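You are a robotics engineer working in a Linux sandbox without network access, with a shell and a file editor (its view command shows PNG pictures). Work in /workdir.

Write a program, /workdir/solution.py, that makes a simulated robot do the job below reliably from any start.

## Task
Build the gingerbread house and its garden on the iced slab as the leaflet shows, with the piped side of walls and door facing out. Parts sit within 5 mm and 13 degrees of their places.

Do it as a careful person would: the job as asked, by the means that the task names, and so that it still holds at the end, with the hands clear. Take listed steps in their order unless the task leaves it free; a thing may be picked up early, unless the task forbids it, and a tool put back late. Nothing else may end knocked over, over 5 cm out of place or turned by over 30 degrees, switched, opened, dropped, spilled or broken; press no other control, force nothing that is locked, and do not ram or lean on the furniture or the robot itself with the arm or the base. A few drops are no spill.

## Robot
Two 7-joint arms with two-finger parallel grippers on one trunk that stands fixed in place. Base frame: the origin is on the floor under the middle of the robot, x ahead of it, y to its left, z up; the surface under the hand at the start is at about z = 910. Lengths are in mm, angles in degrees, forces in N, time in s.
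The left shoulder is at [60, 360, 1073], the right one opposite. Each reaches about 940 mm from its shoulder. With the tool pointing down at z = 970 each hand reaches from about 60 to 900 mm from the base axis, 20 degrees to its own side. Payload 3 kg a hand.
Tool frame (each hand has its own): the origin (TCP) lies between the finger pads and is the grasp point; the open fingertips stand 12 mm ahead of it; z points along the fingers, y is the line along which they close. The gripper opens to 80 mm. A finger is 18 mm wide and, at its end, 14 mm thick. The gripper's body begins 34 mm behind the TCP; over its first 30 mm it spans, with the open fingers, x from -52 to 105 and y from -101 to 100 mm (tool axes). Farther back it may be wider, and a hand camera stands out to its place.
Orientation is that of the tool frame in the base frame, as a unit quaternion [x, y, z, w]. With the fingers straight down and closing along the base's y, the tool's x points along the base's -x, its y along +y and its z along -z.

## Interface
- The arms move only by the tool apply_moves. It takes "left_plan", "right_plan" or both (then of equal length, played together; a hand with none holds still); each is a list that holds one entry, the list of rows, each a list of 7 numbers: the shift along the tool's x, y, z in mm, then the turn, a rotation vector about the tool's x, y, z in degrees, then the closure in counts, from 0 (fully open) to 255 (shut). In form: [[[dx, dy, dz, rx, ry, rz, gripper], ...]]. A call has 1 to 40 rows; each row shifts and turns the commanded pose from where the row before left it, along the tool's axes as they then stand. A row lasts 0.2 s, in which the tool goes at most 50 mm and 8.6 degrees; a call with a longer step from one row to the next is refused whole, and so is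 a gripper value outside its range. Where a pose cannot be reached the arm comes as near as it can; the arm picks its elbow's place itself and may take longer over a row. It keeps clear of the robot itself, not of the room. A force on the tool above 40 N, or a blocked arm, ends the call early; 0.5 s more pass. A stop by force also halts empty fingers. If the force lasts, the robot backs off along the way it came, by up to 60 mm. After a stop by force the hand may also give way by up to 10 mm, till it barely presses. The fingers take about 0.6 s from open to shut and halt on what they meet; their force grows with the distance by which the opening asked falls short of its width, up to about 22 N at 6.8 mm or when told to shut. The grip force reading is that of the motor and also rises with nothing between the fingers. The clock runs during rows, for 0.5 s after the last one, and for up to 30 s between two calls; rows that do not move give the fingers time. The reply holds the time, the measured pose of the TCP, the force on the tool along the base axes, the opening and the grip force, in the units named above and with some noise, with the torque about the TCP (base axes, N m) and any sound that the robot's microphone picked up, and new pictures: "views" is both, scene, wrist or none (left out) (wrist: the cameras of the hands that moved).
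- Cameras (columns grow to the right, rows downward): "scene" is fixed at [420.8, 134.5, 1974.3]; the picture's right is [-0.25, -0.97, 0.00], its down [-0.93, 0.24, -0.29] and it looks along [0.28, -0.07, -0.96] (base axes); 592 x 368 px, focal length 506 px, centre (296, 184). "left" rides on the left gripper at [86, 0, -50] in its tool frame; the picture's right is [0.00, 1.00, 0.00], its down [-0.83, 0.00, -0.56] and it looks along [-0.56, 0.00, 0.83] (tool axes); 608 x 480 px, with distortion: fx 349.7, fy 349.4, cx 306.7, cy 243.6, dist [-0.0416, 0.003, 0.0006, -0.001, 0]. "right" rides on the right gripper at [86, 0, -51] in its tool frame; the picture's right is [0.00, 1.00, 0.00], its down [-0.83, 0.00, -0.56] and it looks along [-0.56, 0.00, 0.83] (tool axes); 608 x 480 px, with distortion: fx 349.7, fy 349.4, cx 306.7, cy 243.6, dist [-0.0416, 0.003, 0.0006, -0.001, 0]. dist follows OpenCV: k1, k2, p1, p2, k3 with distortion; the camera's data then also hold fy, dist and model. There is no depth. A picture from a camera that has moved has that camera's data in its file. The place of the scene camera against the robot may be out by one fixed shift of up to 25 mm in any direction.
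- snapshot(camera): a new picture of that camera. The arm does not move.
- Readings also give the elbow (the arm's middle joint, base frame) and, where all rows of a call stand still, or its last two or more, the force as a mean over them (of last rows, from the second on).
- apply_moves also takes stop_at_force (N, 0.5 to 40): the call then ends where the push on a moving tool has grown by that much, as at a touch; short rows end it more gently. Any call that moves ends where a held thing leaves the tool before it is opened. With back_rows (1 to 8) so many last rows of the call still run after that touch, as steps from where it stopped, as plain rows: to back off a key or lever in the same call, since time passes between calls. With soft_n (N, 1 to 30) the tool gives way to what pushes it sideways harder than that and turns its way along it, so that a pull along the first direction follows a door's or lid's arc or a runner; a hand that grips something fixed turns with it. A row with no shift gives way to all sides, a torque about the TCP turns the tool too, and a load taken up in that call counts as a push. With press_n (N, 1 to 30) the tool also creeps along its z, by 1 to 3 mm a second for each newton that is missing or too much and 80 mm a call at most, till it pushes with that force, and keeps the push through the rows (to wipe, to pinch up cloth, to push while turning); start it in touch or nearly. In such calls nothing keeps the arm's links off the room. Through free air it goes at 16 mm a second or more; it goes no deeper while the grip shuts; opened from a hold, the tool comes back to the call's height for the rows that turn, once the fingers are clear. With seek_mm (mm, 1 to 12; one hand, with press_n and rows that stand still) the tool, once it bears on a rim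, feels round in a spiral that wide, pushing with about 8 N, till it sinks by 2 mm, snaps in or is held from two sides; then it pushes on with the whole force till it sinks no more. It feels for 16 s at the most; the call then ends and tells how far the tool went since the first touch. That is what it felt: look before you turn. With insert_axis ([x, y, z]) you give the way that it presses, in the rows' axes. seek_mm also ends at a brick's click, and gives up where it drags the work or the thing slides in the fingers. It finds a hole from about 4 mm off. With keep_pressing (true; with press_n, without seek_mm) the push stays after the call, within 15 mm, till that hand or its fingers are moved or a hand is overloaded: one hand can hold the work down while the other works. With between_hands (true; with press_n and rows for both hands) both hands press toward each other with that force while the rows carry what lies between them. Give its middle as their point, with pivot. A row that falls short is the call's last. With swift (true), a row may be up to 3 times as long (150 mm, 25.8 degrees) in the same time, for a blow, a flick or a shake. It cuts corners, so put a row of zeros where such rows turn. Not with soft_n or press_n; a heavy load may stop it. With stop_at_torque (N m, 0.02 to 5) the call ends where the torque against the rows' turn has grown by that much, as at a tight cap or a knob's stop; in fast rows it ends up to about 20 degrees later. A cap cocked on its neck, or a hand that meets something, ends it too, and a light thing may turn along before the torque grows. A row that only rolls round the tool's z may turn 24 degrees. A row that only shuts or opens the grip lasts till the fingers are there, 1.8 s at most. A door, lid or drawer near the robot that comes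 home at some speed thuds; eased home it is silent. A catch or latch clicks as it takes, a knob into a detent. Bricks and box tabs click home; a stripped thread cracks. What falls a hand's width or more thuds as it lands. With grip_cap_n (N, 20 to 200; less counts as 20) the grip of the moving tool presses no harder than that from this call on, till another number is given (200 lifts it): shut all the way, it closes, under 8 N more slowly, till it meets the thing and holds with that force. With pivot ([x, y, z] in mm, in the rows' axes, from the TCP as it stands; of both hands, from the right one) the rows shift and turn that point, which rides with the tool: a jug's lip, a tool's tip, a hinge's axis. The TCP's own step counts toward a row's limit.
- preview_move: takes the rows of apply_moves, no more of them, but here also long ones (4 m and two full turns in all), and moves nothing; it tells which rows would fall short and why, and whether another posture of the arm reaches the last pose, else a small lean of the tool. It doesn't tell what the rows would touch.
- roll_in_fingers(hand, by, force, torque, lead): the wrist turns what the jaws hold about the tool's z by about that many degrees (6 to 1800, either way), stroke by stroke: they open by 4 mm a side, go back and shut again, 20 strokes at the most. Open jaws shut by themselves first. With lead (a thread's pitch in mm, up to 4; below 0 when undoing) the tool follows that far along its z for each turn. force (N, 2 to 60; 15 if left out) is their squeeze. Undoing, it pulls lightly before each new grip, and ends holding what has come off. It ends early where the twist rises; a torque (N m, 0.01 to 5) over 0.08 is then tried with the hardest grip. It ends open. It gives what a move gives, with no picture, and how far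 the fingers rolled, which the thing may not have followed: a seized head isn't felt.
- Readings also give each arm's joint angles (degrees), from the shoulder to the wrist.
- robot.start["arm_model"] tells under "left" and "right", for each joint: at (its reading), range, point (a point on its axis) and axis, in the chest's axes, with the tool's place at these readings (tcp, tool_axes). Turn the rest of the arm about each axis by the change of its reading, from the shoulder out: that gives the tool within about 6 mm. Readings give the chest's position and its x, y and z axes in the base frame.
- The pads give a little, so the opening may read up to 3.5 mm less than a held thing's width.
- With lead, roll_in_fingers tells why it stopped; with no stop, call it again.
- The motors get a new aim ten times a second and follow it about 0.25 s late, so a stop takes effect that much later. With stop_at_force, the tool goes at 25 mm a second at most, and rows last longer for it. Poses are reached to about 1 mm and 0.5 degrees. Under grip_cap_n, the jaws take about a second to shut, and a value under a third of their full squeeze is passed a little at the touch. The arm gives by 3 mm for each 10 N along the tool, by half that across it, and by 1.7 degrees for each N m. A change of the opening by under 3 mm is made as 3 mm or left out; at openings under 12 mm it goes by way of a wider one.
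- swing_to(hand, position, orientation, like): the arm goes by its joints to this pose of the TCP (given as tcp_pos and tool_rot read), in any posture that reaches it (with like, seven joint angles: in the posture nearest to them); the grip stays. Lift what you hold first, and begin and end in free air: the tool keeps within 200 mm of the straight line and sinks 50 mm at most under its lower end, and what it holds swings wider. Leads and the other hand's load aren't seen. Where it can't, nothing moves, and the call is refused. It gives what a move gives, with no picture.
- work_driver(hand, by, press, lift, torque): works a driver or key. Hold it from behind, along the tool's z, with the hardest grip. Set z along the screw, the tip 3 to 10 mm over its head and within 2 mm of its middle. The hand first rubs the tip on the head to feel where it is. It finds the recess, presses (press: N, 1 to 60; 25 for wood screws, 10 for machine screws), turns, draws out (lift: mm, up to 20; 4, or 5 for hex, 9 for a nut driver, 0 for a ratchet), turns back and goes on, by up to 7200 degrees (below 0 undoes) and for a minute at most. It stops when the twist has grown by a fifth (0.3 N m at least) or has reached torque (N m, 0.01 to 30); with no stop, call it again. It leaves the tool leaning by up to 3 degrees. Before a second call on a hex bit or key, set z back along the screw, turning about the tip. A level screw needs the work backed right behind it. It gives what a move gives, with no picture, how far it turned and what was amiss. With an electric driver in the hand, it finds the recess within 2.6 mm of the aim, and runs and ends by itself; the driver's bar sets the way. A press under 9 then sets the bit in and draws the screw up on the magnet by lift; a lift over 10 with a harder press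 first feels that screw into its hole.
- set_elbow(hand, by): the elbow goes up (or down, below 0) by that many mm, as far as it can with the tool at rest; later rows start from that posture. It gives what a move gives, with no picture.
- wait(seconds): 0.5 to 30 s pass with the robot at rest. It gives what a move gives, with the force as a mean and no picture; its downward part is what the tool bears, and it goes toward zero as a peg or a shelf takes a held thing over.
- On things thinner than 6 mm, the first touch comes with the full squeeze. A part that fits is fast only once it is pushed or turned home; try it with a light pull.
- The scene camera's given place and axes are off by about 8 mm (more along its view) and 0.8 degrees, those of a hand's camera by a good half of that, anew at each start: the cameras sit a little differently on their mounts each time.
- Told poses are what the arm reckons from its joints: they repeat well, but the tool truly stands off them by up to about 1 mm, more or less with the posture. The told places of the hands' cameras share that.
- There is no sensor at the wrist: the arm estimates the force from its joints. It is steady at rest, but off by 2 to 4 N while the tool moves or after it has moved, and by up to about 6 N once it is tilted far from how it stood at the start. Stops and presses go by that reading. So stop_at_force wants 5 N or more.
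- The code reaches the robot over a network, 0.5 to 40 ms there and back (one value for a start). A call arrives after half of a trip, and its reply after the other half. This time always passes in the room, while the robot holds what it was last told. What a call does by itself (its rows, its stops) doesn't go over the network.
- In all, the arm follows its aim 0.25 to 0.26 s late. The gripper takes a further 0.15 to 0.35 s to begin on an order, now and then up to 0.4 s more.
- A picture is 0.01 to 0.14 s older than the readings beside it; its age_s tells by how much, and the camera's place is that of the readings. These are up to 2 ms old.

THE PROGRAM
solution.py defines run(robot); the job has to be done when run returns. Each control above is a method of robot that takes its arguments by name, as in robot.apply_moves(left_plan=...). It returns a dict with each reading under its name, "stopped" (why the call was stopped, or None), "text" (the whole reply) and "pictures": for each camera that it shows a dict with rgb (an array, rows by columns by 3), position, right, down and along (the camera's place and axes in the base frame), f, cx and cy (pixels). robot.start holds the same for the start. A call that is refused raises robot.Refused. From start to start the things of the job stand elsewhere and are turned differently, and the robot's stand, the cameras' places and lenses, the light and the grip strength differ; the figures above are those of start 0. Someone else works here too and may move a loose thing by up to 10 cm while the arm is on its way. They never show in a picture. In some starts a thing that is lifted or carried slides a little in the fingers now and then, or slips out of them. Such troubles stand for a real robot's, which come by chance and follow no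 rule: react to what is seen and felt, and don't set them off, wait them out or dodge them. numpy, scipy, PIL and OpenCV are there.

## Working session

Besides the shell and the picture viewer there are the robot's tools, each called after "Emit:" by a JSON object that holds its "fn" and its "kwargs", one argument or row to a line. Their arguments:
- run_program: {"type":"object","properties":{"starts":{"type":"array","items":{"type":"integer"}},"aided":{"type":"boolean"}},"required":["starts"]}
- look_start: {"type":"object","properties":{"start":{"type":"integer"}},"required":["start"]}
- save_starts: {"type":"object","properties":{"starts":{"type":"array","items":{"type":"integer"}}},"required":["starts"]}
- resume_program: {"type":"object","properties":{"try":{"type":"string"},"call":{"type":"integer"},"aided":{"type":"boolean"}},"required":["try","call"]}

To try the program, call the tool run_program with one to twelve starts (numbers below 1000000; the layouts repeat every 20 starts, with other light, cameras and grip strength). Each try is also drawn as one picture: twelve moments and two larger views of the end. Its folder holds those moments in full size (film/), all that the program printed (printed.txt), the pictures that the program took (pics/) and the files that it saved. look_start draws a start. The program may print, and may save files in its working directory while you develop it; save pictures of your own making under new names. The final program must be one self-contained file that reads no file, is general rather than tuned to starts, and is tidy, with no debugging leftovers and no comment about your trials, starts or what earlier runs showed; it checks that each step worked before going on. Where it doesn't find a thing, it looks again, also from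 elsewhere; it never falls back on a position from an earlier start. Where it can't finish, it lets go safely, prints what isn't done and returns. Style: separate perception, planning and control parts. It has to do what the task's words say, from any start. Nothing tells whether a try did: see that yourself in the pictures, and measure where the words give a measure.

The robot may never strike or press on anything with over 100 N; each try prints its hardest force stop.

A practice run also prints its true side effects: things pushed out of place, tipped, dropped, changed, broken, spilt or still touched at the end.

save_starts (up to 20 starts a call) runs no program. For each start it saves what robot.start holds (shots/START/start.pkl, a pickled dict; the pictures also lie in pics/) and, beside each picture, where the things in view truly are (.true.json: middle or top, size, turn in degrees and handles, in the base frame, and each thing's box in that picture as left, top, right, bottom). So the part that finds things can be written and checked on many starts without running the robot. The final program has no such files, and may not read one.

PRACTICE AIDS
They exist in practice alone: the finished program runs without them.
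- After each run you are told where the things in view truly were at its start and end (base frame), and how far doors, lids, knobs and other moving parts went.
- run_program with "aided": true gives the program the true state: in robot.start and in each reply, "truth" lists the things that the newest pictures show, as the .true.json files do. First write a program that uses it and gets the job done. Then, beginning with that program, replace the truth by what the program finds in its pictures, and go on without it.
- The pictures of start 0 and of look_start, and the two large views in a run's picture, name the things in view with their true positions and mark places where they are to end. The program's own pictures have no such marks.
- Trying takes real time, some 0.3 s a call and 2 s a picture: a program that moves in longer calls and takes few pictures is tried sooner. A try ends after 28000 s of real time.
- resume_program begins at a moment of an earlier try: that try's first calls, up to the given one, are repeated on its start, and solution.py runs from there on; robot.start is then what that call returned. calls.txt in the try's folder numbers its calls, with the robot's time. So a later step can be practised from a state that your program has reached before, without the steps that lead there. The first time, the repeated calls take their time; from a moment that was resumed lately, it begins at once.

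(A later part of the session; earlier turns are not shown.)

```bash
cd /workdir; sed -n 286,300p src/d_planning.py; cat src/e_control.py
```

```text
        return pose @ turn(z=heading(pose[2, :2]))
    return min(pose @ kind.symmetries, key=lambda same: abs(same[2, 1]))


def tip_towards(pose, direction):
    """The shift of a tool that brings the fingertips' foremost edge in a direction to where the TCP was."""
    return shift(-9 * np.sign(np.round(pose[:3, 0] @ direction, 3)), 0, -FINGERTIP)


def all_grips(part, pose):
    """A part's grips, and more from above on its spans as it lies; the shallower ones stop just short of the table."""
    grips, down = list(part.kind.grips), -level(part.kind, pose)[2, :3]
    for span in part.kind.spans:
        towards, tilts = unit(down - span.closing * (down @ span.closing)), range(-span.tilt, span.tilt + 1, 15)
        for depth in (2.3, 6) * bool(towards @ down > 0.6):
# --------------------------------------------------------------------------------------------
# Control: the arms
# --------------------------------------------------------------------------------------------

HOVER = 20.0
GRIP_FORCE, NO_CAP, FIRM = 20.0, 200.0, 0.5
EASY_JOINTS = [0, -35, 0, 140, 0, 75, 0]


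class Setback(Exception):
    """A step did not work; the message says what was seen or felt."""


class Slip(Setback):
    """The robot has felt a held thing leave the fingers."""


def paced(path, speed):
    """The poses, one for each row, that follow a path at up to speed mm a row, gently at both ends."""
    marks = np.r_[0, np.cumsum([stride(a, b) for a, b in itertools.pairwise(path)])]
    poses, done = [], 0.0
    while done < marks[-1] - 0.01:
        done = min(done + min(speed, 7 + 0.7 * done, 4 + 0.4 * (marks[-1] - done)), marks[-1])
        k = np.searchsorted(marks, done)
        poses.append(blend(path[k - 1], path[k], (done - marks[k - 1]) / (marks[k] - marks[k - 1])))
    return poses


class Arm:
    """One arm with its hand and camera."""

    def __init__(self, rig, side):
        self.rig, self.side, self.camera, self.closure = rig, side, Camera(), 0
        start = rig.robot.start
        self.shoulder = np.add(start["chest position"], start["arm_model"][side]["point"][0])
        self.rest = shift(390, np.sign(self.shoulder[1]) * 500, TABLE + 260) @ DOWN
        self.hand = Thing("hand", hand_shape(80))
        self.read(start)

    @property
    def pose(self):
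        return self.hand.pose

    @property
    def posture(self):
        return Posture(self.shoulder, self.pose)

    def read(self, reply):
        self.gap, self.force = reply[f"{self.side}_finger_gap"], np.array(reply[f"{self.side}_wrist_force"])
        self.grip_force, self.joints = reply[f"{self.side}_finger_force"], np.array(reply[f"{self.side}_joint angles"])
        pose = shift(*reply[f"{self.side}_tcp_pos"])
        pose[:3, :3] = Rotation.from_quat(reply[f"{self.side}_tool_rot"]).as_matrix()
        self.hand.pose, self.hand.shape = pose, hand_shape(round(self.gap))

    def play(self, poses, **options):
        """Plays one row for each pose, counted from where the tool is. Returns why it stopped early, or None."""
        stopped, last = None, self.pose
        while poses and not stopped:
            chunk, poses = poses[:40], poses[40:]
            rows = [[*map(float, untwist(inverse(a) @ b)), self.closure] for a, b in itertools.pairwise([last, *chunk])]
            reply, last = self.rig.call("apply_moves", **{f"{self.side}_plan": [rows]}, **options), chunk[-1]
            stopped = reply["stopped"] or ("out of reach" if "out of reach" in reply["text"] else None)
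        return stopped

    def follow(self, path, speed):
        """Follows a path through free air to its end."""
        stopped = self.play(paced([self.pose, *path], speed) + [path[-1]])
        if not stopped and stride(self.pose, path[-1]) > 5:
            stopped = self.play(paced([self.pose, path[-1]], speed) + [path[-1]])
        if stopped and "left the tool" in stopped:
            raise Slip(f"the {self.side} hand has lost its hold")
        if stopped or stride(self.pose, path[-1]) > 8:
            raise Setback(f"the {self.side} arm did not arrive ({stopped or 'it fell short'})")

    def feel_way(self, pose, speed=3.0, force=8.0):
        """Goes slowly straight to a pose, unless it meets something. Returns how far it stays short."""
        self.play(paced([self.pose, pose], speed) + [pose], stop_at_force=force)
        return np.linalg.norm((pose - self.pose)[:3, 3])

    def settle(self, pose, point, tolerance=0.25):
        """Takes a pose so exactly that a point in the tool frame is within tolerance, sideways."""
        self.follow([pose], 6)
        for _ in range(4):
            error = apply(pose, point) - apply(self.pose, point)
            if np.linalg.norm(error[:2]) < tolerance:
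                break
            self.follow([shift(*0.8 * error[:2]) @ self.pose], 6)

    def back_off(self):
        """Draws the fingers straight back from what lies between them."""
        self.follow([self.pose @ shift(z=-STANDOFF)], 10)

    def rise(self, height):
        """Goes straight up by a height, or as much of it as the arm reaches."""
        self.play(paced([self.pose, shift(z=height) @ self.pose], 10))

    def press(self, pose, force=17.0):
        """Goes down towards a pose till the fingertips touch, and then bears on what they touch."""
        self.feel_way(pose, 1.2, 6)
        for _ in range(8):
            if self.force[2] > force:
                return
            self.play([shift(z=-np.clip((force - self.force[2]) / 3, 1, 3)) @ self.pose] * 3)
        raise Setback("the fingertips find nothing to bear on")

    def set_opening(self, gap):
        """Takes the fingers to a width, or as far as what lies between them allows, and waits till they rest."""
        self.closure, cap = round(255 * (1 - gap / 80)), NO_CAP if gap else GRIP_FORCE
        for _ in range(5):
            before = self.gap
            if not self.play([self.pose], grip_cap_n=cap) and (abs(self.gap - before) < 0.4 or self.gap > 79):
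                return

    def holds(self, width, least=0.2):
        """Whether the fingers bear on something of about this width with at least a given force."""
        forces = []
        while len(forces) < 4 and sum(forces) < 4:
            self.play([self.pose])
            forces.append(self.grip_force)
        return np.mean(forces) > least and -4.5 < self.gap - width < 2.5

    def grasp(self, width, squeeze):
        """Shuts the fingers, or squeezes a soft part, anew and a little tighter if it gives. Returns whether they hold."""
        opening = width - squeeze if squeeze else 0
        self.set_opening(opening)
        for _ in range(3 if squeeze else 0):
            if self.holds(width, FIRM):
                return True
            opening = min(opening, self.gap - 0.9)
            self.set_opening(width + 3.5)
            self.set_opening(opening)
        return self.holds(width, FIRM)


class Rig:
    """Both arms, kept out of each other's way."""

    def __init__(self, robot, world):
        self.robot, self.world = robot, world
        self.arms = self.left, self.right = Arm(self, "left"), Arm(self, "right")
        self.lowest = TABLE + 150

    def call(self, control, **arguments):
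        """Uses one of the robot's controls and takes in the readings."""
        try:
            reply = getattr(self.robot, control)(**arguments)
        except self.robot.Refused as refusal:
            raise Setback(f"the robot refused: {refusal}") from refusal
        for arm in self.arms:
            arm.read(reply)
        return reply

    def other(self, arm):
        return self.right if arm is self.left else self.left

    def idle_arms(self):
        return [arm for arm in self.arms if not self.world.load(arm.hand)]

    def nearer_arm(self, point):
        return min(self.idle_arms(), key=lambda arm: np.linalg.norm(point - arm.shoulder))

    def heights(self, margin):
        world = self.world
        things = [thing for thing in [*world.scene(), world.backdrop]
                  if thing.known and thing.carrier not in (self.left.hand, self.right.hand)]
        return HeightMap(things, margin, self.lowest)

    def bulk(self, arm):
        """Points in the tool frame that cover the hand and what it holds."""
        load = [apply(part.local, part.shape.cloud) for part in self.world.load(arm.hand)]
        return np.vstack([hand_points(min(arm.gap, 80)), *load])

    def path_to(self, arm, target):
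        return route(arm.shoulder, arm.pose, target, self.bulk(arm), self.heights(22 if arm in self.idle_arms() else 14))

    def room_on_way(self, arm, poses):
        """How near an arm comes to the other one, as that stands, at some poses."""
        return Posture(arm.shoulder, poses).room_from(self.other(arm).posture).min()

    def go(self, arm, target):
        """Takes the hand, and what it holds, over everything on the table to a pose."""
        if stride(arm.pose, target) >= 1:
            arm.follow(self.path_to(arm, target), 40 if arm in self.idle_arms() else 24)

    def travel(self, arm, target):
        """Goes to a pose; an idle arm in the way gives way."""
        if stride(arm.pose, target) < 1:
            return
        other = self.other(arm)
        if arm in self.idle_arms() and abs(arm.joints[2]) > 45:
            self.raise_elbow(arm)
        self.make_way(arm, self.path_to(arm, target))
        try:
            self.go(arm, target)
        except Slip:
            raise
        except Setback:
            if other not in self.idle_arms() or stride(other.pose, other.rest) < 10:
                raise
            self.withdraw(other)
            self.go(arm, target)

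    def retreat(self, arm):
        """Where a hand is out of the other's way: at rest, or with a load on its own side near the table's front."""
        if arm in self.idle_arms():
            return arm.rest
        pose = placed_at((450, np.sign(arm.shoulder[1]) * 200, TABLE + 100), DOWN)
        return shift(z=self.heights(14).lift(Posture(arm.shoulder, pose), self.bulk(arm))[0]) @ pose

    def withdraw(self, arm):
        """Takes a hand out of the other's way. If the other arm bars the way back, that one goes first."""
        other = self.other(arm)
        mine, theirs = (self.room_on_way(each, self.path_to(each, self.retreat(each))) for each in (arm, other))
        if mine < min(25, theirs - 15):
            self.go(other, self.retreat(other))
        try:
            self.go(arm, self.retreat(arm))
        except Slip:
            raise
        except Setback:
            self.go(other, self.retreat(other))
            self.go(arm, self.retreat(arm))

    def make_way(self, arm, poses):
        if self.other(arm) in self.idle_arms() and self.room_on_way(arm, poses) < 25:
            self.withdraw(self.other(arm))

    def raise_elbow(self, arm):
        """Brings an arm whose elbow has wandered to the side back to its usual posture, at its place of rest."""
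        with contextlib.suppress(Setback):
            self.withdraw(arm)
        self.call("swing_to", hand=arm.side, position=arm.rest[:3, 3].tolist(), like=EASY_JOINTS,
                  orientation=Rotation.from_matrix(arm.rest[:3, :3]).as_quat().tolist())

    def shot(self, arm, picture=None):
        """A new picture of an arm's camera, or a given one, with the hands as they stand."""
        picture = picture or self.robot.snapshot(camera=arm.side)["pictures"][arm.side]
        return Shot(picture, arm.camera, [Thing("hand", each.hand.shape, pose=each.pose) for each in self.arms])

    def viewpoints(self, arm, point, distances, avoided=None):
        """Where an arm can look at a point from, clear of the given poses of the other arm."""
        other = self.other(arm)
        if avoided is None:
            avoided = other.rest if other in self.idle_arms() else other.pose
        views = Viewpoints(arm.shoulder, point, distances, self.heights(22), Posture(other.shoulder, avoided))
        if not len(views.poses):
            raise Setback(f"the {arm.side} camera cannot get a view")
        return views

    def look_from(self, arm, pose):
        self.travel(arm, pose)
        if arm.closure:
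            arm.set_opening(80)
        return self.shot(arm)

    def look_at(self, arm, point, distance, azimuth, depression):
        """A picture of a point from about the given side, counted from the way that the arm points."""
        views = self.viewpoints(arm, point, (distance, 1.25 * distance))
        return self.look_from(arm, views.nearest(heading(point - arm.shoulder) + azimuth, depression))
```

```bash
cd /workdir; cat src/g_job.py
```

```text
# --------------------------------------------------------------------------------------------
# Control: taking, carrying and setting in parts, and sliding the slab and the rack
# --------------------------------------------------------------------------------------------


def persist(what, attempts, step, *arguments):
    """Does a step, again after each setback. Returns whether it worked in the end."""
    for _ in range(attempts):
        try:
            step(*arguments)
            return True
        except Setback as setback:
            print(f"Setback ({what}): {setback}.")
    return False


class Carry:
    """One part on its way as a plan's holds have it: in one hand, or passed on to the other."""

    def __init__(self, finder, part, plan):
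        self.finder, self.rig, self.world, self.part = finder, finder.rig, finder.world, part
        self.source, *self.handover, self.target = plan
        self.arm, self.grip = self.source.arm, self.source.grip

    @property
    def in_hand(self):
        """The part's pose in the tool frame. A gumdrop's slight tilt is left out, as it drops onto its foot anyway."""
        planned, local = inverse(self.grip.pose), self.part.local
        slight = self.part.kind in GUMDROP_KINDS.values() and angle_between(planned[:3, 2], local[:3, 2]) < 12
        return placed_at(local[:3, 3], planned) if slight else local

    def measure(self, doubt=0.4):
        return self.finder.measure(self.part, self.grip, self.arm, self.rig.other(self.arm), doubt)

    def find_in_hand(self):
        if not self.measure(3.0):
            raise Setback("it is not seen in the fingers")

    def still_held(self):
        """Whether the part is still in the fingers; if it has slipped out, it is taken to lie below them."""
        part = self.part
        if part.carrier is self.arm.hand and not self.arm.holds(self.grip.width):
            part.put_on(None)
            part.pose = shift(z=TABLE + 25 - part.middle[2]) @ part.pose
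        return part.carrier is self.arm.hand

    def close_on(self, hold):
        """Comes in along the fingers to a hold and closes them on the part."""
        part, arm = self.part, hold.arm
        arm.set_opening(hold.gap)
        arm.follow([hold.tool @ shift(z=-35)], 12)
        if arm.feel_way(hold.tool, 5) > 3:
            arm.back_off()
            raise Setback("the fingers met something on their way to it")
        if not arm.grasp(hold.grip.width, part.kind.squeeze):
            part.failed_widths.append(hold.grip.width)
            self.let_go(hold)
            raise Setback("the fingers find no hold on it")
        self.arm, self.grip = arm, hold.grip
        part.carrier, part.local = arm.hand, inverse(hold.grip.pose)

    def pick(self, shots):
        """Takes the part, which the pictures show, and lifts it clear."""
        part, arm, hold = self.part, self.arm, self.source
        on_part = inverse(part.pose) @ hold.part
        self.rig.make_way(arm, hold.tool)
        self.finder.confirm(part, shots, self.rig.look_from(arm, hold.tool @ shift(z=-STANDOFF)))
        hold.part = part.pose @ on_part
        self.close_on(hold)
        arm.follow([shift(z=HOVER) @ hold.tool], 5)
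        if not arm.holds(hold.grip.width):
            arm.feel_way(hold.tool, 4)
            self.let_go(hold)
            raise Setback("it does not stay in the fingers")
        if self.handover:
            self.pass_on(*self.handover)

    def pass_on(self, give, take):
        """Hands the part over to the other hand; both arms then draw apart."""
        rig, part = self.rig, self.part
        rig.withdraw(take.arm)
        rig.travel(give.arm, give.tool)
        rig.travel(take.arm, take.tool @ shift(z=-2 * STANDOFF))
        take.arm.set_opening(take.gap)
        self.find_in_hand()
        take.arm.follow([part.pose @ take.grip.pose @ shift(z=-STANDOFF)], 12)
        self.measure()
        take.part = part.pose
        self.close_on(take)
        self.let_go(give)
        give.arm.back_off()
        rig.withdraw(give.arm)
        rig.withdraw(take.arm)

    def let_go(self, hold):
        """Opens the fingers, at first only so far that the part can come to rest between them, and draws them back."""
        for gap in (min(hold.grip.width + 5, hold.gap), hold.gap):
            hold.arm.set_opening(gap)
        if self.part.carrier is hold.arm.hand:
            self.part.put_on(None)
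        hold.arm.back_off()

    def set_down(self, hold):
        """Lowers the part to a pose, or till it meets something, and lets go."""
        tool = hold.part @ inverse(self.in_hand)
        self.rig.travel(self.arm, shift(z=HOVER) @ tool)
        self.arm.feel_way(tool, 4)
        self.let_go(hold)

    def put_back(self):
        """Sets the part down where it came from, or on a free spot if it has changed hands."""
        if self.still_held():
            self.arm.rise(30)
            spots = (parking_for(self.rig.arms, self.world, self.part, rest) for rest in self.part.kind.rests[::-1])
            holds = filter(None, (spot.best_hold(self.arm, self.grip, 100) for spot in spots))
            self.set_down(self.source if self.arm is self.source.arm else next(holds, self.target))


class Insertion(Carry):
    """A carry to a part's seat, guided by the holder's camera and the other hand's."""

    def __init__(self, finder, part, plan):
        super().__init__(finder, part, plan)
        self.watcher = self.rig.other(self.target.arm)
        self.goal = inverse(self.world.slab.pose) @ self.target.part

    def tool_for(self, offset):
        """The tool's pose that holds the part at an offset from its goal on the slab."""
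        return self.world.slab.pose @ shift(*offset) @ self.goal @ inverse(self.in_hand)

    def watching_pose(self, hover):
        """Where the other camera best sees the part go in, clear of the holder's way to a point over the seat."""
        rig, part = self.rig, self.part
        tools = [self.tool_for(stage) for stage in part.stages]
        sights = [(Thing(part.name, part.shape, part.colours, tool @ part.local),
                   [*self.world.scene(part), Thing("hand", self.arm.hand.shape, pose=tool)],
                   (tool @ CAMERA_IN_TOOL)[:3, 3]) for tool in tools]
        path = np.concatenate([rig.path_to(self.arm, self.tool_for(hover))[::-3], tools])
        views = rig.viewpoints(self.watcher, sights[-1][0].middle, (230, 280, 340), path)
        return views.best_for(sights, self.watcher.pose)

    def approach(self):
        """Posts the other camera, checks the slab with it, and takes the part over its seat."""
        rig, hover = self.rig, self.part.stages[0] + HOVER * UP
        for _ in range(3):
            try:
                post = self.watching_pose(hover)
            except Setback:
                rig.withdraw(self.arm)
                post = self.watching_pose(hover)
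            if self.finder.follow(self.world.slab, [rig.look_from(self.watcher, post)]) < 10:
                rig.travel(self.arm, self.tool_for(hover))
                rig.travel(self.watcher, post)
                return
        raise Setback("the slab does not stay in one place")

    def line_up(self, offset):
        """Brings the part exactly to an offset from its goal, as both cameras see it."""
        around = Surroundings(self.world, self.part, self.part.pose[None])
        for tolerance in (2.5, 5, 8, 12):
            if around.room(self.tool_for((0, 0, 0)), self.target.gap) < -1:
                raise Setback("it has slid so far in the fingers that the hand has no room")
            tool = self.tool_for(offset)
            self.arm.settle(tool, self.part.local[:3, 3])
            self.measure()
            if stride(tool, self.tool_for(offset)) < tolerance:
                self.arm.settle(self.tool_for(offset), self.part.local[:3, 3])
                return
        raise Setback("it does not hold still in the fingers")

    def lower(self):
        """Takes the part over its seat and down into it, till it bears lightly on it."""
        part, arm = self.part, self.arm
        if not self.still_held():
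            return
        self.approach()
        self.find_in_hand()
        for stage, onward in itertools.pairwise([*part.stages, -UP]):
            self.line_up(stage)
            if arm.feel_way(self.tool_for(onward)) > 4:
                break
        self.measure()
        distance, angle = misfit(part, self.world.slab.pose @ self.goal)
        if distance > 3 or np.radians(angle) * part.shape.radius > 6:
            arm.follow([shift(z=HOVER) @ arm.pose], 5)
            raise Setback(f"it stopped {distance:.0f} mm and {angle:.0f} degrees from its place")

    def set_in(self):
        part = self.part
        lowered = persist(f"lowering the {part.name}", 2, self.lower)
        if not self.still_held():
            raise Setback("it slipped out of the fingers")
        if not lowered:
            raise Setback("it does not go in as it is held")
        self.let_go(self.target)
        if not self.finder.in_place(part, [self.rig.shot(self.watcher), self.rig.look_from(self.arm, self.arm.pose)]):
            raise Setback("it is not seen in its place after it was let go")


class Slider:
    """Slides the slab or the rack over the table with the left hand, and keeps count of how far.

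    The fingertips bear on a handle point of the tray. Work on it has to be within a reach of the shoulder.
    """

    def __init__(self, finder, tray, handle, reach):
        self.finder, self.rig, self.world, self.tray = finder, finder.rig, finder.world, tray
        self.handle, self.reach = handle, reach
        self.arm, self.moved = self.rig.left, np.zeros(3)

    def relocate(self, move):
        """Finds the tray again after it was meant to slide by a move."""
        tray, before = self.tray, self.tray.middle
        tray.pose = shift(*move) @ tray.pose
        self.finder.refind(tray, self.arm)
        self.moved += tray.middle - before

    def draw_near(self, pose):
        """Draws the tray till work at a pose on it is near enough. Returns whether that was needed."""
        tray, arm = self.tray, self.arm
        for attempt in range(4):
            others = [thing for thing in self.world.scene(tray) if thing.carrier is not tray]
            move = plan_draw(tray, arm.shoulder, (pose[0, 3], 0, 0), self.reach, others)
            tool = tray.pose @ shift(*self.handle) @ DOWN @ shift(z=-FINGERTIP)
            if np.linalg.norm(move) < 15 or Surroundings(self.world, tray, tray.pose[None]).room(tool, 80) < 2:
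                return attempt > 0
            self.rig.make_way(arm, shift(*move) @ tool)
            if self.finder.follow(tray, [self.rig.look_from(arm, shift(z=HOVER) @ tool)]) < 8:
                self.rig.travel(arm, shift(z=HOVER) @ tool)
                arm.follow([shift(z=6) @ tool], 6)
                arm.press(shift(z=-4) @ tool)
                arm.play(paced([arm.pose, shift(*move + 6 * unit(move)) @ arm.pose], 6))
                arm.rise(30)
                self.relocate(move)
        return True

    def push_back(self):
        """Pushes the slab by its front edge to near where it stood."""
        slab, arm = self.tray, self.arm
        for _ in range(3):
            ahead = slab.pose[:3, 0]
            move = -(self.moved @ ahead + 8) * ahead
            if np.linalg.norm(self.moved) < 42 or move @ ahead < 8:
                return
            tool = slab.pose @ shift(-166.5, 0, -7) @ turn(y=160) @ shift(9, 0, -FINGERTIP)
            self.rig.look_from(arm, shift(*-15 * ahead) @ tool)
            arm.feel_way(shift(*move - UP) @ tool, 2.5, 25)
            arm.play(paced([arm.pose, shift(*-20 * ahead) @ arm.pose], 3))
            self.relocate(move)
        raise Setback("it does not slide")


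# --------------------------------------------------------------------------------------------
# The job
# --------------------------------------------------------------------------------------------


class Builder:
    """Carries out the leaflet's steps in their order, and tries again where one does not work."""

    def __init__(self, robot):
        self.world = world = World()
        self.rig = Rig(robot, world)
        self.finder = Finder(self.rig)
        self.slab = Slider(self.finder, world.slab, (-128, 0, 0), 765)
        self.rack = Slider(self.finder, world.rack, (-215, -135, 8), 780)
        self.mishap = False

    def steps(self):
        """The slab goes back to its place before the fences and sticks are set, as these tip easily."""
        parts = self.world.parts
        loose = [part for part in parts if part.home is None]
        settings = [(f"set in the {part.name}", self.add, part) for part in parts]
        return [("look round", self.finder.survey),
                *[(f"find the {part.name}", self.finder.locate, part) for part in loose],
                *[(f"ready the {part.name}", self.ready, part) for part in loose],
                *settings[:-4], ("push the slab back", self.slab.push_back), ("check the house", self.review, parts[:-4]),
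                *settings[-4:], ("check all parts", self.review, parts)]

    def build(self):
        steps = self.steps()
        while steps and persist(steps[0][0], 6, *steps[0][1:]):
            steps.pop(0)
        clearing_up = [("push the slab back", self.slab.push_back),
                       *[(f"take the {arm.side} hand away", self.rig.withdraw, arm) for arm in self.rig.arms]]
        steps += [step for step in clearing_up if not persist(step[0], 3, *step[1:])]
        print("Not done: " + "; ".join(step[0] for step in steps) + "." if steps else "The house and its garden stand.")

    @contextlib.contextmanager
    def holding(self, carry, shots):
        """Picks a part up, and puts it back if it is still in the hand afterwards."""
        try:
            carry.pick(shots)
            yield
        finally:
            persist(f"put the {carry.part.name} back", 3, carry.put_back)

    def plan(self, part, target):
        """The holds that take a part to a target: with one hand if that is possible, else with both."""
        source, spot = source_of(self.world, part), apply(self.world.slab.pose, (-200, 0, 100))
        arms, grips = self.rig.arms, all_grips(part, part.pose)
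        plan = plan_transfer(arms, part.kind.grips, source, target, 12) or plan_transfer(arms, grips, source, target)
        return plan if plan or part.kind.brittle else plan_handover(arms, grips, source, target, spot, self.rig.heights(22))

    def rearrange(self, part, shots, beside_slab=False):
        """Makes a part easier to take: sets it down on a free spot, or else shoves it into the open."""
        parkings = (parking_for(self.rig.arms, self.world, part, rest, beside_slab)
                    for rest in part.kind.rests if resting_height(part.shape, rest) < 26)
        plan = next(filter(None, (self.plan(part, parking) for parking in parkings)), None)
        if plan:
            carry = Carry(self.finder, part, plan)
            with self.holding(carry, shots):
                carry.set_down(carry.target)
        else:
            self.shove(part, shots)

    def shove(self, part, shots):
        """Slides a part along with the shut fingertips, and then looks whether a tray has gone along."""
        plan = plan_shove(self.rig.arms, self.world, part)
        if not plan:
            raise Setback("no hand can take it as it lies")
        arm, tool, move, depth = plan
        touched = [tray for tray in self.world.trays if clearance(part, part.pose, [tray]) < 10]
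        self.rig.make_way(arm, shift(*move) @ tool)
        self.finder.confirm(part, shots, self.rig.look_from(arm, shift(z=STANDOFF) @ tool))
        arm.set_opening(0)
        arm.follow([shift(z=20) @ tool], 10)
        if arm.feel_way(shift(z=-depth) @ tool) < depth + 2.5:
            part.put_on(None)
            part.pose = shift(*move) @ part.pose
            arm.feel_way(shift(*move) @ arm.pose, 5, 12)
            arm.feel_way(shift(*-PUSH_PLAY * unit(move) * (not depth)) @ arm.pose)
        arm.rise(STANDOFF)
        for tray in touched:
            self.finder.refind(tray, arm)

    def nudge(self, part):
        """Pushes a part that leans in its slot upright with the shut fingertips."""
        plan = plan_nudge(self.rig.arms, self.world, part)
        if not plan:
            raise Setback("it leans, and no hand can get at it")
        arm, tool, move = plan
        self.rig.make_way(arm, tool)
        self.rig.travel(arm, shift(z=STANDOFF) @ tool)
        arm.set_opening(0)
        if arm.feel_way(tool, 5) < 3:
            arm.feel_way(shift(*move) @ tool, 1)
            arm.feel_way(tool, 2)
            part.local = part.seat
        arm.rise(STANDOFF)

    def ready(self, part):
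        """Sees to it that a loose part is out of the slab's way and, if it is a gumdrop, on its foot."""
        for _ in range(3):
            upright = part.known and (part.kind is WAFERS or part.pose[2, 2] > 0.9)
            if upright and not in_slabs_way(self.world, apply(part.pose, part.shape.corners)):
                return
            self.rearrange(part, self.finder.locate(part), beside_slab=True)
            self.finder.locate(part)
        raise Setback("it does not come to rest as wanted")

    def add(self, part):
        """Sets in the next part. After a mishap with it, those that stood already are checked first."""
        earlier = self.world.parts[:self.world.parts.index(part)]
        if self.mishap and earlier:
            self.finder.locate(part)
            self.review(earlier)
        self.mishap = True
        self.install(part)
        self.mishap = False

    def install(self, part):
        """Brings a part to its seat from wherever it is, in several goes if it lies awkwardly."""
        slab = self.world.slab
        for _ in range(5):
            shots = self.finder.locate(part)
            if seated(part, slab):
                part.put_on(slab)
                return
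            drawn = [self.slab.draw_near(part.seat), part.carrier is self.world.rack and self.rack.draw_near(part.local)]
            if any(drawn):
                shots = self.finder.locate(part)
            plan = self.plan(part, seat_of(self.world, part))
            if plan:
                insertion = Insertion(self.finder, part, plan)
                with self.holding(insertion, shots):
                    insertion.set_in()
                return
            if leaning(part, slab):
                self.nudge(part)
            else:
                self.rearrange(part, shots)
        raise Setback("no hand can take it to its place")

    def review(self, parts):
        """Looks at the work from all round, and sets in again those of some parts that are out of place."""
        slab = self.world.slab
        shots = [self.rig.look_at(arm, slab.middle + 20 * UP, 280, *side)
                 for arm in self.rig.arms for side in ((-50, 50), (0, 45), (50, 50))]
        self.finder.follow(slab, shots)
        for part in [part for part in parts if not (part.known and seated(part, slab) and self.finder.in_place(part, shots))]:
            self.install(part)


def run(robot):
    Builder(robot).build()
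```

```bash
cd /workdir; cat src/f_finding.py
```

```text
# --------------------------------------------------------------------------------------------
# Perception with the arms: finding things and measuring where they are
# --------------------------------------------------------------------------------------------

LIKELY, SURE = 0.6, 0.75


def yaws(limit, step, around=0.0):
    return [turn(z=around + angle) for angle in np.arange(-limit, limit + 0.1, step)]


def different_looking(turns, kind, tolerance):
    """Those of the orientations in which a sort of part does not look as in an earlier one."""
    kept = np.zeros((0, 4, 4))
    for orientation in turns:
        if (np.abs(orientation @ kind.symmetries - kept[:, None])[..., :3].max((2, 3)) > tolerance).all():
            kept = np.concatenate([kept, [orientation]])
    return kept


@functools.cache
def lying_turns(kind):
    """For each way that a part can lie, its orientations at all headings."""
    step = 7.5 if kind.shape.radius > 50 else 15 if kind.shape.radius > 20 else 30
    return [(rest, different_looking(spins(round(360 / step)) @ rest, kind, 0.05)) for rest in kind.rests]


def confusions(kind):
    """The moves after which a sort of part looks much the same: turned over, or one band farther along."""
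    if kind in (STICKS, WAFERS):
        return [shift(z=-11), shift(z=11)]
    flips = different_looking([turn(), turn(x=180), turn(y=180), turn(z=180)], kind, 0.05)[1:]
    return [about(kind.shape.middle, flip) for flip in flips]


@functools.cache
def pinched(kind, grip):
    """The shape of a sort of part in a grip, which presses it together by about three per cent."""
    line, middle = grip.pose[:3, 1], grip.pose[:3, 3]
    return Shape([(colour, corners - 0.028 * np.outer((corners - middle) @ line, line))
                  for colour, corners in kind.shape.pieces], kind.shape.bevel)


def distinct(candidates):
    """Of scored poses, best first, those that do not lie where a better one does."""
    kept = []
    for score, pose in candidates:
        if all(np.linalg.norm((pose - other)[:2, 3]) > 70 for _, other in kept):
            kept.append((score, pose))
    return kept


def misfit(part, pose):
    """How far a part is from a pose, in mm and degrees, allowing for its symmetries."""
    errors = inverse(pose) @ part.pose @ part.kind.symmetries
    angles = np.degrees(Rotation.from_matrix(errors[:, :3, :3]).magnitude())
    error, middle = errors[angles.argmin()], part.shape.middle
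    angle = angle_between(error[:3, 2], UP) if part.kind.round else angles.min()
    return np.linalg.norm(apply(error, middle) - middle), angle


def seated(part, slab):
    distance, angle = misfit(part, slab.pose @ part.seat)
    return distance < 3.5 and angle < max(9, 250 / part.shape.radius)


def leaning(part, slab):
    """Whether a part's foot is in its slot, as it should be, while its top has tipped to one side."""
    seat = slab.pose @ part.seat
    return stride(shift(*seat[:3, 3]), shift(*part.pose[:3, 3])) < 6 and misfit(part, seat)[1] < 25 and seat[2, 2] > 0.99


def sunk(world, part, pose):
    """How deep a part at a pose would lie in the table, or in a tray apart from its slots."""
    points = apply(pose, part.shape.cloud[::3])
    depths = [TABLE - points[:, 2].min()]
    for tray in filter(lambda tray: tray.known, world.trays):
        inside = apply(inverse(tray.pose), points)
        inside = inside[tray.shape.distance(inside) < 0]
        for shape, place in world.slots(tray):
            inside = inside[shape.distance(apply(inverse(place), inside)) > 2.5]
        depths.append(-tray.shape.distance(inside).min(initial=0))
    return max(depths)


class Finder:
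    """Keeps the world's poses up to date from the hand cameras."""

    TILES = box((480, 700, 920), range(-550, 551, 220), (0,))

    def __init__(self, rig):
        self.rig, self.world = rig, rig.world

    def survey(self):
        """Calibrates both cameras on the slab and finds the trays and all loose parts."""
        rig, world = self.rig, self.world
        first = [rig.shot(arm, rig.robot.start["pictures"][arm.side]) for arm in rig.arms]
        self.find_slab(first)
        world.backdrop.pose = world.slab.pose
        shots = self.calibrate(rig.left, first[0]) + self.calibrate(rig.right, first[1])
        fit([Unknown(world.slab, [3, 3, 0, 0, 0, 1], world.slab.pose)], shots, [world.slab], (2.5, 2), calibrate=True)
        rack_shots = self.find_tray(world.rack, rig.left, apply(world.slab.pose, (-60, 330, 0)))
        self.tell_gables_apart(rack_shots)
        shots += first + rack_shots + self.find_tray(world.board, rig.right, apply(world.slab.pose, (-60, -300, 0)))
        for part in world.parts:
            found = [] if part.known else self.candidates(part, shots, self.TILES, 115)
            if found and found[0][0] > 0.7:
                part.pose = found[0][1]
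        rig.lowest = TABLE + 50

    def find_slab(self, shots):
        """Finds the slab's pattern of slots in the given pictures, or else in new ones."""
        slab, height = self.world.slab, TABLE + SLAB_HEIGHT / 2
        guess = slab.middle if slab.known else np.array([700.0, 0.0, height])
        others = [thing for thing in self.world.scene(slab) if thing.carrier is not slab]
        lookouts = itertools.product(((0, 0, 0), (0, 200, 0), (0, -200, 0), (-150, 0, 0)), self.rig.idle_arms())
        for step, arm in [(None, None), *lookouts]:
            if arm:
                shots = [self.rig.look_at(arm, guess + step, 380, 0, 65)]
            centre = np.r_[guess[:2], height]
            slab.pose = sweep(SLAB, "dark", Clues(shots, others), centre, yaws(40, 2), 240, cell=2.5)[0][1]
            if fit([Unknown(slab, [20, 20, 0, 0, 0, 5], slab.pose)], shots, self.world.scene(), (10, 6, 4, 3)) > 0.4:
                return
        raise Setback("the slab is not to be seen")

    def follow(self, tray, shots):
        """Updates a tray's pose from pictures that should show it, or else finds it anew. Returns how far it has moved."""
        before = tray.pose
        if fit([Unknown(tray, [3, 3, 0, 0, 0, 1.5], before)], shots, self.world.scene(), (6, 3, 2)) < 0.6:
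            tray.pose = before
            if tray is self.world.slab:
                self.find_slab(shots)
            else:
                self.refind(tray, self.rig.nearer_arm(tray.middle))
        return stride(before, tray.pose)

    def calibrate(self, arm, first):
        """Learns how a camera sits on its hand from views all round the slab, and its white from the icing."""
        slab = self.world.slab
        for _ in range(3):
            middle = apply(slab.pose, (-42, 0, 0))
            shots = [self.rig.look_at(arm, middle, 290, *side) for side in ((-90, 62), (0, 38), (0, 80), (90, 62))]
            unknown = Unknown(slab, [10, 10, 0, 0, 0, 3], slab.pose)
            fit([unknown], [first, *shots], [slab], (12, 8, 4, 2.5, 2), calibrate=True)
            if all(match.matched >= 0.6 * match.expected for match in unknown.matches):
                break
            first, arm.camera.mount.value = shots[-1], np.zeros(6)
            self.find_slab([first])
        else:
            raise Setback(f"the {arm.side} camera's pictures of the slab do not agree")
        icing = apply(slab.pose, box(range(-160, 80, 10), range(-125, 130, 10), (0,)))
        white = np.median(np.vstack([sample(shot.rgb, pixels[None, shot.shows(pixels)])[0]
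                                     for shot in shots for pixels in [shot.project(icing)]]), 0)
        arm.camera.gains = np.float32(white.mean() / white)
        return shots

    def find_tray(self, tray, arm, guess):
        """Finds the rack or the board with the parts that it holds. Returns the pictures."""
        world = self.world
        parts = world.load(tray) if tray.known else [p for p in world.parts if p.tray is tray and p.home is not None]
        places = [part.local if tray.known else part.home for part in parts]
        pieces = [(colour, apply(place, corners)) for part, place in zip(parts, places) for colour, corners in part.shape.pieces]
        laden = Thing(tray.name, Shape(tray.shape.pieces + pieces), ("wood", "brown", "green"))
        others = [thing for thing in world.scene(tray) if thing.carrier is not tray]
        centre, shots = np.r_[guess[:2], TABLE + resting_height(tray.shape, turn())], []
        for azimuth in (0, -50, 50, 0):
            shots.append(self.rig.look_at(arm, centre, 330, azimuth, 70))
            laden.pose = sweep(tray.shape, "wood", Clues(shots[-1:], others), centre, yaws(36, 3), 180, cell=3, rim=15)[0][1]
            centre = apply(laden.pose, tray.shape.middle)
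            shots.append(self.rig.look_at(arm, centre, 300, azimuth + 40 * np.sign(arm.shoulder[1]), 55))
            if fit([Unknown(laden, [10, 10, 0, 0, 0, 4])], shots[-2:], others, (14, 8, 4, 3)) > 0.4:
                tray.pose = laden.pose
                for part, place in zip(parts, places):
                    part.carrier, part.local = tray, place
                return shots
        raise Setback(f"the {tray.name} is not to be seen")

    def refind(self, tray, arm):
        """Updates the pose of the slab, the rack or the board."""
        if tray is self.world.slab:
            self.follow(tray, [self.rig.look_at(arm, tray.middle, 300, 0, 65)])
        else:
            self.find_tray(tray, arm, tray.middle)

    def tell_gables_apart(self, shots):
        plain, starred = self.world.parts[:2]
        piping = [np.mean([sample(shot.cue("piping"), shot.project(apply(gable.pose, STAR))[None]) for shot in shots[-2:]])
                  for gable in (plain, starred)]
        if piping[0] > piping[1] + 0.15:
            plain.local, starred.local = starred.local, plain.local

    def candidates(self, part, shots, centres, radius):
        """Scored poses of a part, lying in any way near the centres, best first."""
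        clues, found = Clues(shots, self.world.scene(part)), []
        for centre, (rest, turns) in itertools.product(centres, lying_turns(part.kind)):
            middle = np.r_[centre[:2], TABLE + resting_height(part.shape, rest) + 10]
            found += sweep(part.shape, part.colours[0], clues, middle, turns, radius, (-10, -4, 2, 8))[:3]
        return sorted(found, key=lambda result: -result[0])

    def tumbled(self, part, shots, centre):
        """The likeliest poses of a part near a centre, where it may lean on something in any way."""
        clues, colour, found = Clues(shots, self.world.scene(part)), part.colours[0], []
        turns = different_looking(ANY_TURNS, part.kind, 0.15)
        coarse = sweep(part.shape, colour, clues, centre, turns, 45, range(-20, 41, 10), cell=2.5)
        for pose in itertools.islice((pose for _, pose in coarse if sunk(self.world, part, pose) < 9), 15):
            nearby = [turn(*step) @ pose for step in box(*[(-8, 0, 8)] * 3)]
            found.append(sweep(part.shape, colour, clues, apply(pose, part.shape.middle), nearby, 9, range(-8, 9, 4))[0])
        return [pose for _, pose in sorted(found, key=lambda result: -result[0])[:8]]

    def tried(self, part, shots, guess):
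        """Fits a part from a guessed pose. It counts for less where it would lie in something solid."""
        part.pose = guess
        unknown = Unknown(part, [6, 6, 4, 4, 4, 8])
        fit([unknown], shots, self.world.scene(), (10, 6, 3, 2))
        unknown.expected *= 1 + max(sunk(self.world, part, part.pose) - 2.5, 0) / 4
        return unknown

    def recognise(self, part, shots, guesses):
        """Fits guessed poses, and those that look much like the best. Returns the support of the one it takes."""
        best = max((self.tried(part, shots, guess) for guess in guesses), key=lambda unknown: unknown.merit)
        for _ in range(3):
            rival = max((self.tried(part, shots, best.pose @ move) for move in confusions(part.kind)),
                        key=lambda unknown: unknown.merit)
            if rival.merit < best.merit + 5:
                break
            best = rival
        part.pose = best.pose
        return best.support

    def close_ups(self, part, sides):
        point, arm = part.middle, self.rig.nearer_arm(part.middle)
        return [self.rig.look_at(arm, point, 190, *side) for side in sides]

    def glance(self, part):
        """Returns two close pictures of a part, if they show it about where it is thought to be."""
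        thought, point, shots = part.pose, part.middle, self.close_ups(part, ((-40, 55), (40, 55)))
        support = self.recognise(part, shots, [thought])
        if (support > SURE and np.linalg.norm(part.middle - point) < 6) or (support > LIKELY and stride(thought, part.pose) < 12):
            return shots
        part.pose = thought
        return None

    def inspect(self, part):
        """Returns three close pictures of a part, if they show it lying in any way near where it is thought to be."""
        thought, point, shots = part.pose, part.middle, self.close_ups(part, ((-40, 55), (40, 55), (0, 85)))
        lying = self.candidates(part, shots, [point], 50)
        tipped = thought @ spins(8) @ turn(y=12) @ inverse(spins(8))
        support = self.recognise(part, shots, [thought, *tipped, *[pose for _, pose in lying[:7]]])
        if support <= SURE and lying[0][0] > 0.5:
            guesses = self.tumbled(part, shots, apply(lying[0][1], part.shape.middle))
            support = self.recognise(part, shots, [part.pose, *guesses])
        if support > LIKELY and part.middle[2] > TABLE:
            if np.linalg.norm(part.middle - point) > 15:
                part.put_on(None)
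            return shots
        part.pose = thought
        return None

    def locate(self, part):
        """Finds out exactly where a part is, searching if need be. Returns the pictures that show it."""
        shots = part.carrier and self.glance(part)
        if part.carrier and not shots:
            self.refind(part.carrier, self.rig.nearer_arm(part.carrier.middle))
        return shots or (part.known and self.inspect(part)) or self.search(part)

    def search(self, part):
        """Looks over the table for a part, beginning where it was last."""
        start = (part if part.known else part.tray).middle
        spots = [np.r_[start[:2], TABLE + 15], *sorted(box((560, 800), (-420, -140, 140, 420), (TABLE + 15,)),
                                                     key=lambda spot: np.linalg.norm(spot - start))]
        for spot in spots:
            part.forget()
            arm = self.rig.nearer_arm(spot)
            shots = [self.rig.look_at(arm, spot, 320, *side) for side in ((-45, 60), (0, 80), (45, 60))]
            for score, pose in distinct(self.candidates(part, shots, spot + box((-90, 90), (-90, 90), (0,)), 95))[:2]:
                part.pose = pose
                found = score > 0.5 and np.linalg.norm(part.middle - arm.shoulder) < 920 and self.inspect(part)
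                if found:
                    return found
        part.forget()
        raise Setback("it is nowhere to be seen")

    def confirm(self, part, shots, shot):
        """Refines a part's pose with one more picture, which must still show it there."""
        unknown = Unknown(part, [3, 3, 3, 3, 3, 5])
        fit([unknown], [*shots, shot], self.world.scene(), (5, 3, 2))
        latest = [match for match in unknown.matches if match.shot is shot]
        if sum(match.matched for match in latest) < 0.4 * sum(match.expected for match in latest):
            raise Setback("it is no longer where it was")

    def measure(self, part, grip, holder, watcher, doubt):
        """Measures a held part against the slab, with the holder's camera and the other one.

        The pads leave it free only to slide and turn between them, by about doubt mm and degrees;
        a larger slide is believed only if it explains much more. Returns whether the part was seen.
        """
        shots, slab, scene = [self.rig.shot(watcher), self.rig.shot(holder)], self.world.slab, self.world.scene()
        before = twist(untwist(part.local @ grip.pose) * [1, 0, 1, 0, 1, 0]) @ inverse(grip.pose)
        slides = [twist([x, 0, z, 0, angle, 0]) @ before for x, z, angle in box((0, -8, 8), (0, 8), (0, -15, 15))]
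        slab_before, part.shape, best = slab.pose, pinched(part.kind, grip), None
        for guess in [before, *slides, inverse(grip.pose)]:
            part.local, slab.pose = guess, slab_before
            if best:
                doubt = 3.0
                fit([Unknown(part, [8, 0, 8, 0, 15, 0], holder.pose)], shots[:1], scene, (12, 8, 4))
            held = Unknown(part, [doubt, 0.5, doubt, 0.6, 1.5 * doubt, 0.6], holder.pose)
            ground = Unknown(slab, [1, 1, 0, 0, 0, 0.3], slab.pose)
            support = fit([held, ground], shots, scene, (8, 4, 2.5, 2))
            possible = apply(inverse(slab.pose) @ part.pose, part.shape.corners)[:, 2].min() > -SLOT_DEPTH - 3
            if not best or (possible and support > LIKELY and held.matched > 1.15 * best[0].matched + 8):
                best = held, ground
            if best[0].support > SURE or best[0].expected - best[0].matched < 15:
                break
        (held, ground), part.shape = best, part.kind.shape
        part.local, slab.pose = before, slab_before
        if ground.refuted:
            raise Setback("the slab is no longer where it was")
        if not held.refuted:
            part.pose, slab.pose = held.pose, ground.pose
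        return not held.refuted

    def in_place(self, part, shots):
        """Whether pictures agree that a part, which is thought to sit in its place on the slab, does so."""
        slab = self.world.slab
        part.carrier, part.local = None, slab.pose @ part.seat
        unknown = Unknown(part, [2, 2, 2, 4, 4, 4])
        fit([unknown, Unknown(slab, [1, 1, 0, 0, 0, 0.3], slab.pose)], shots, self.world.scene(), (6, 4, 2.5, 2))
        part.put_on(slab)
        if unknown.refuted:
            part.local = part.seat
        return not unknown.refuted and seated(part, slab)
```

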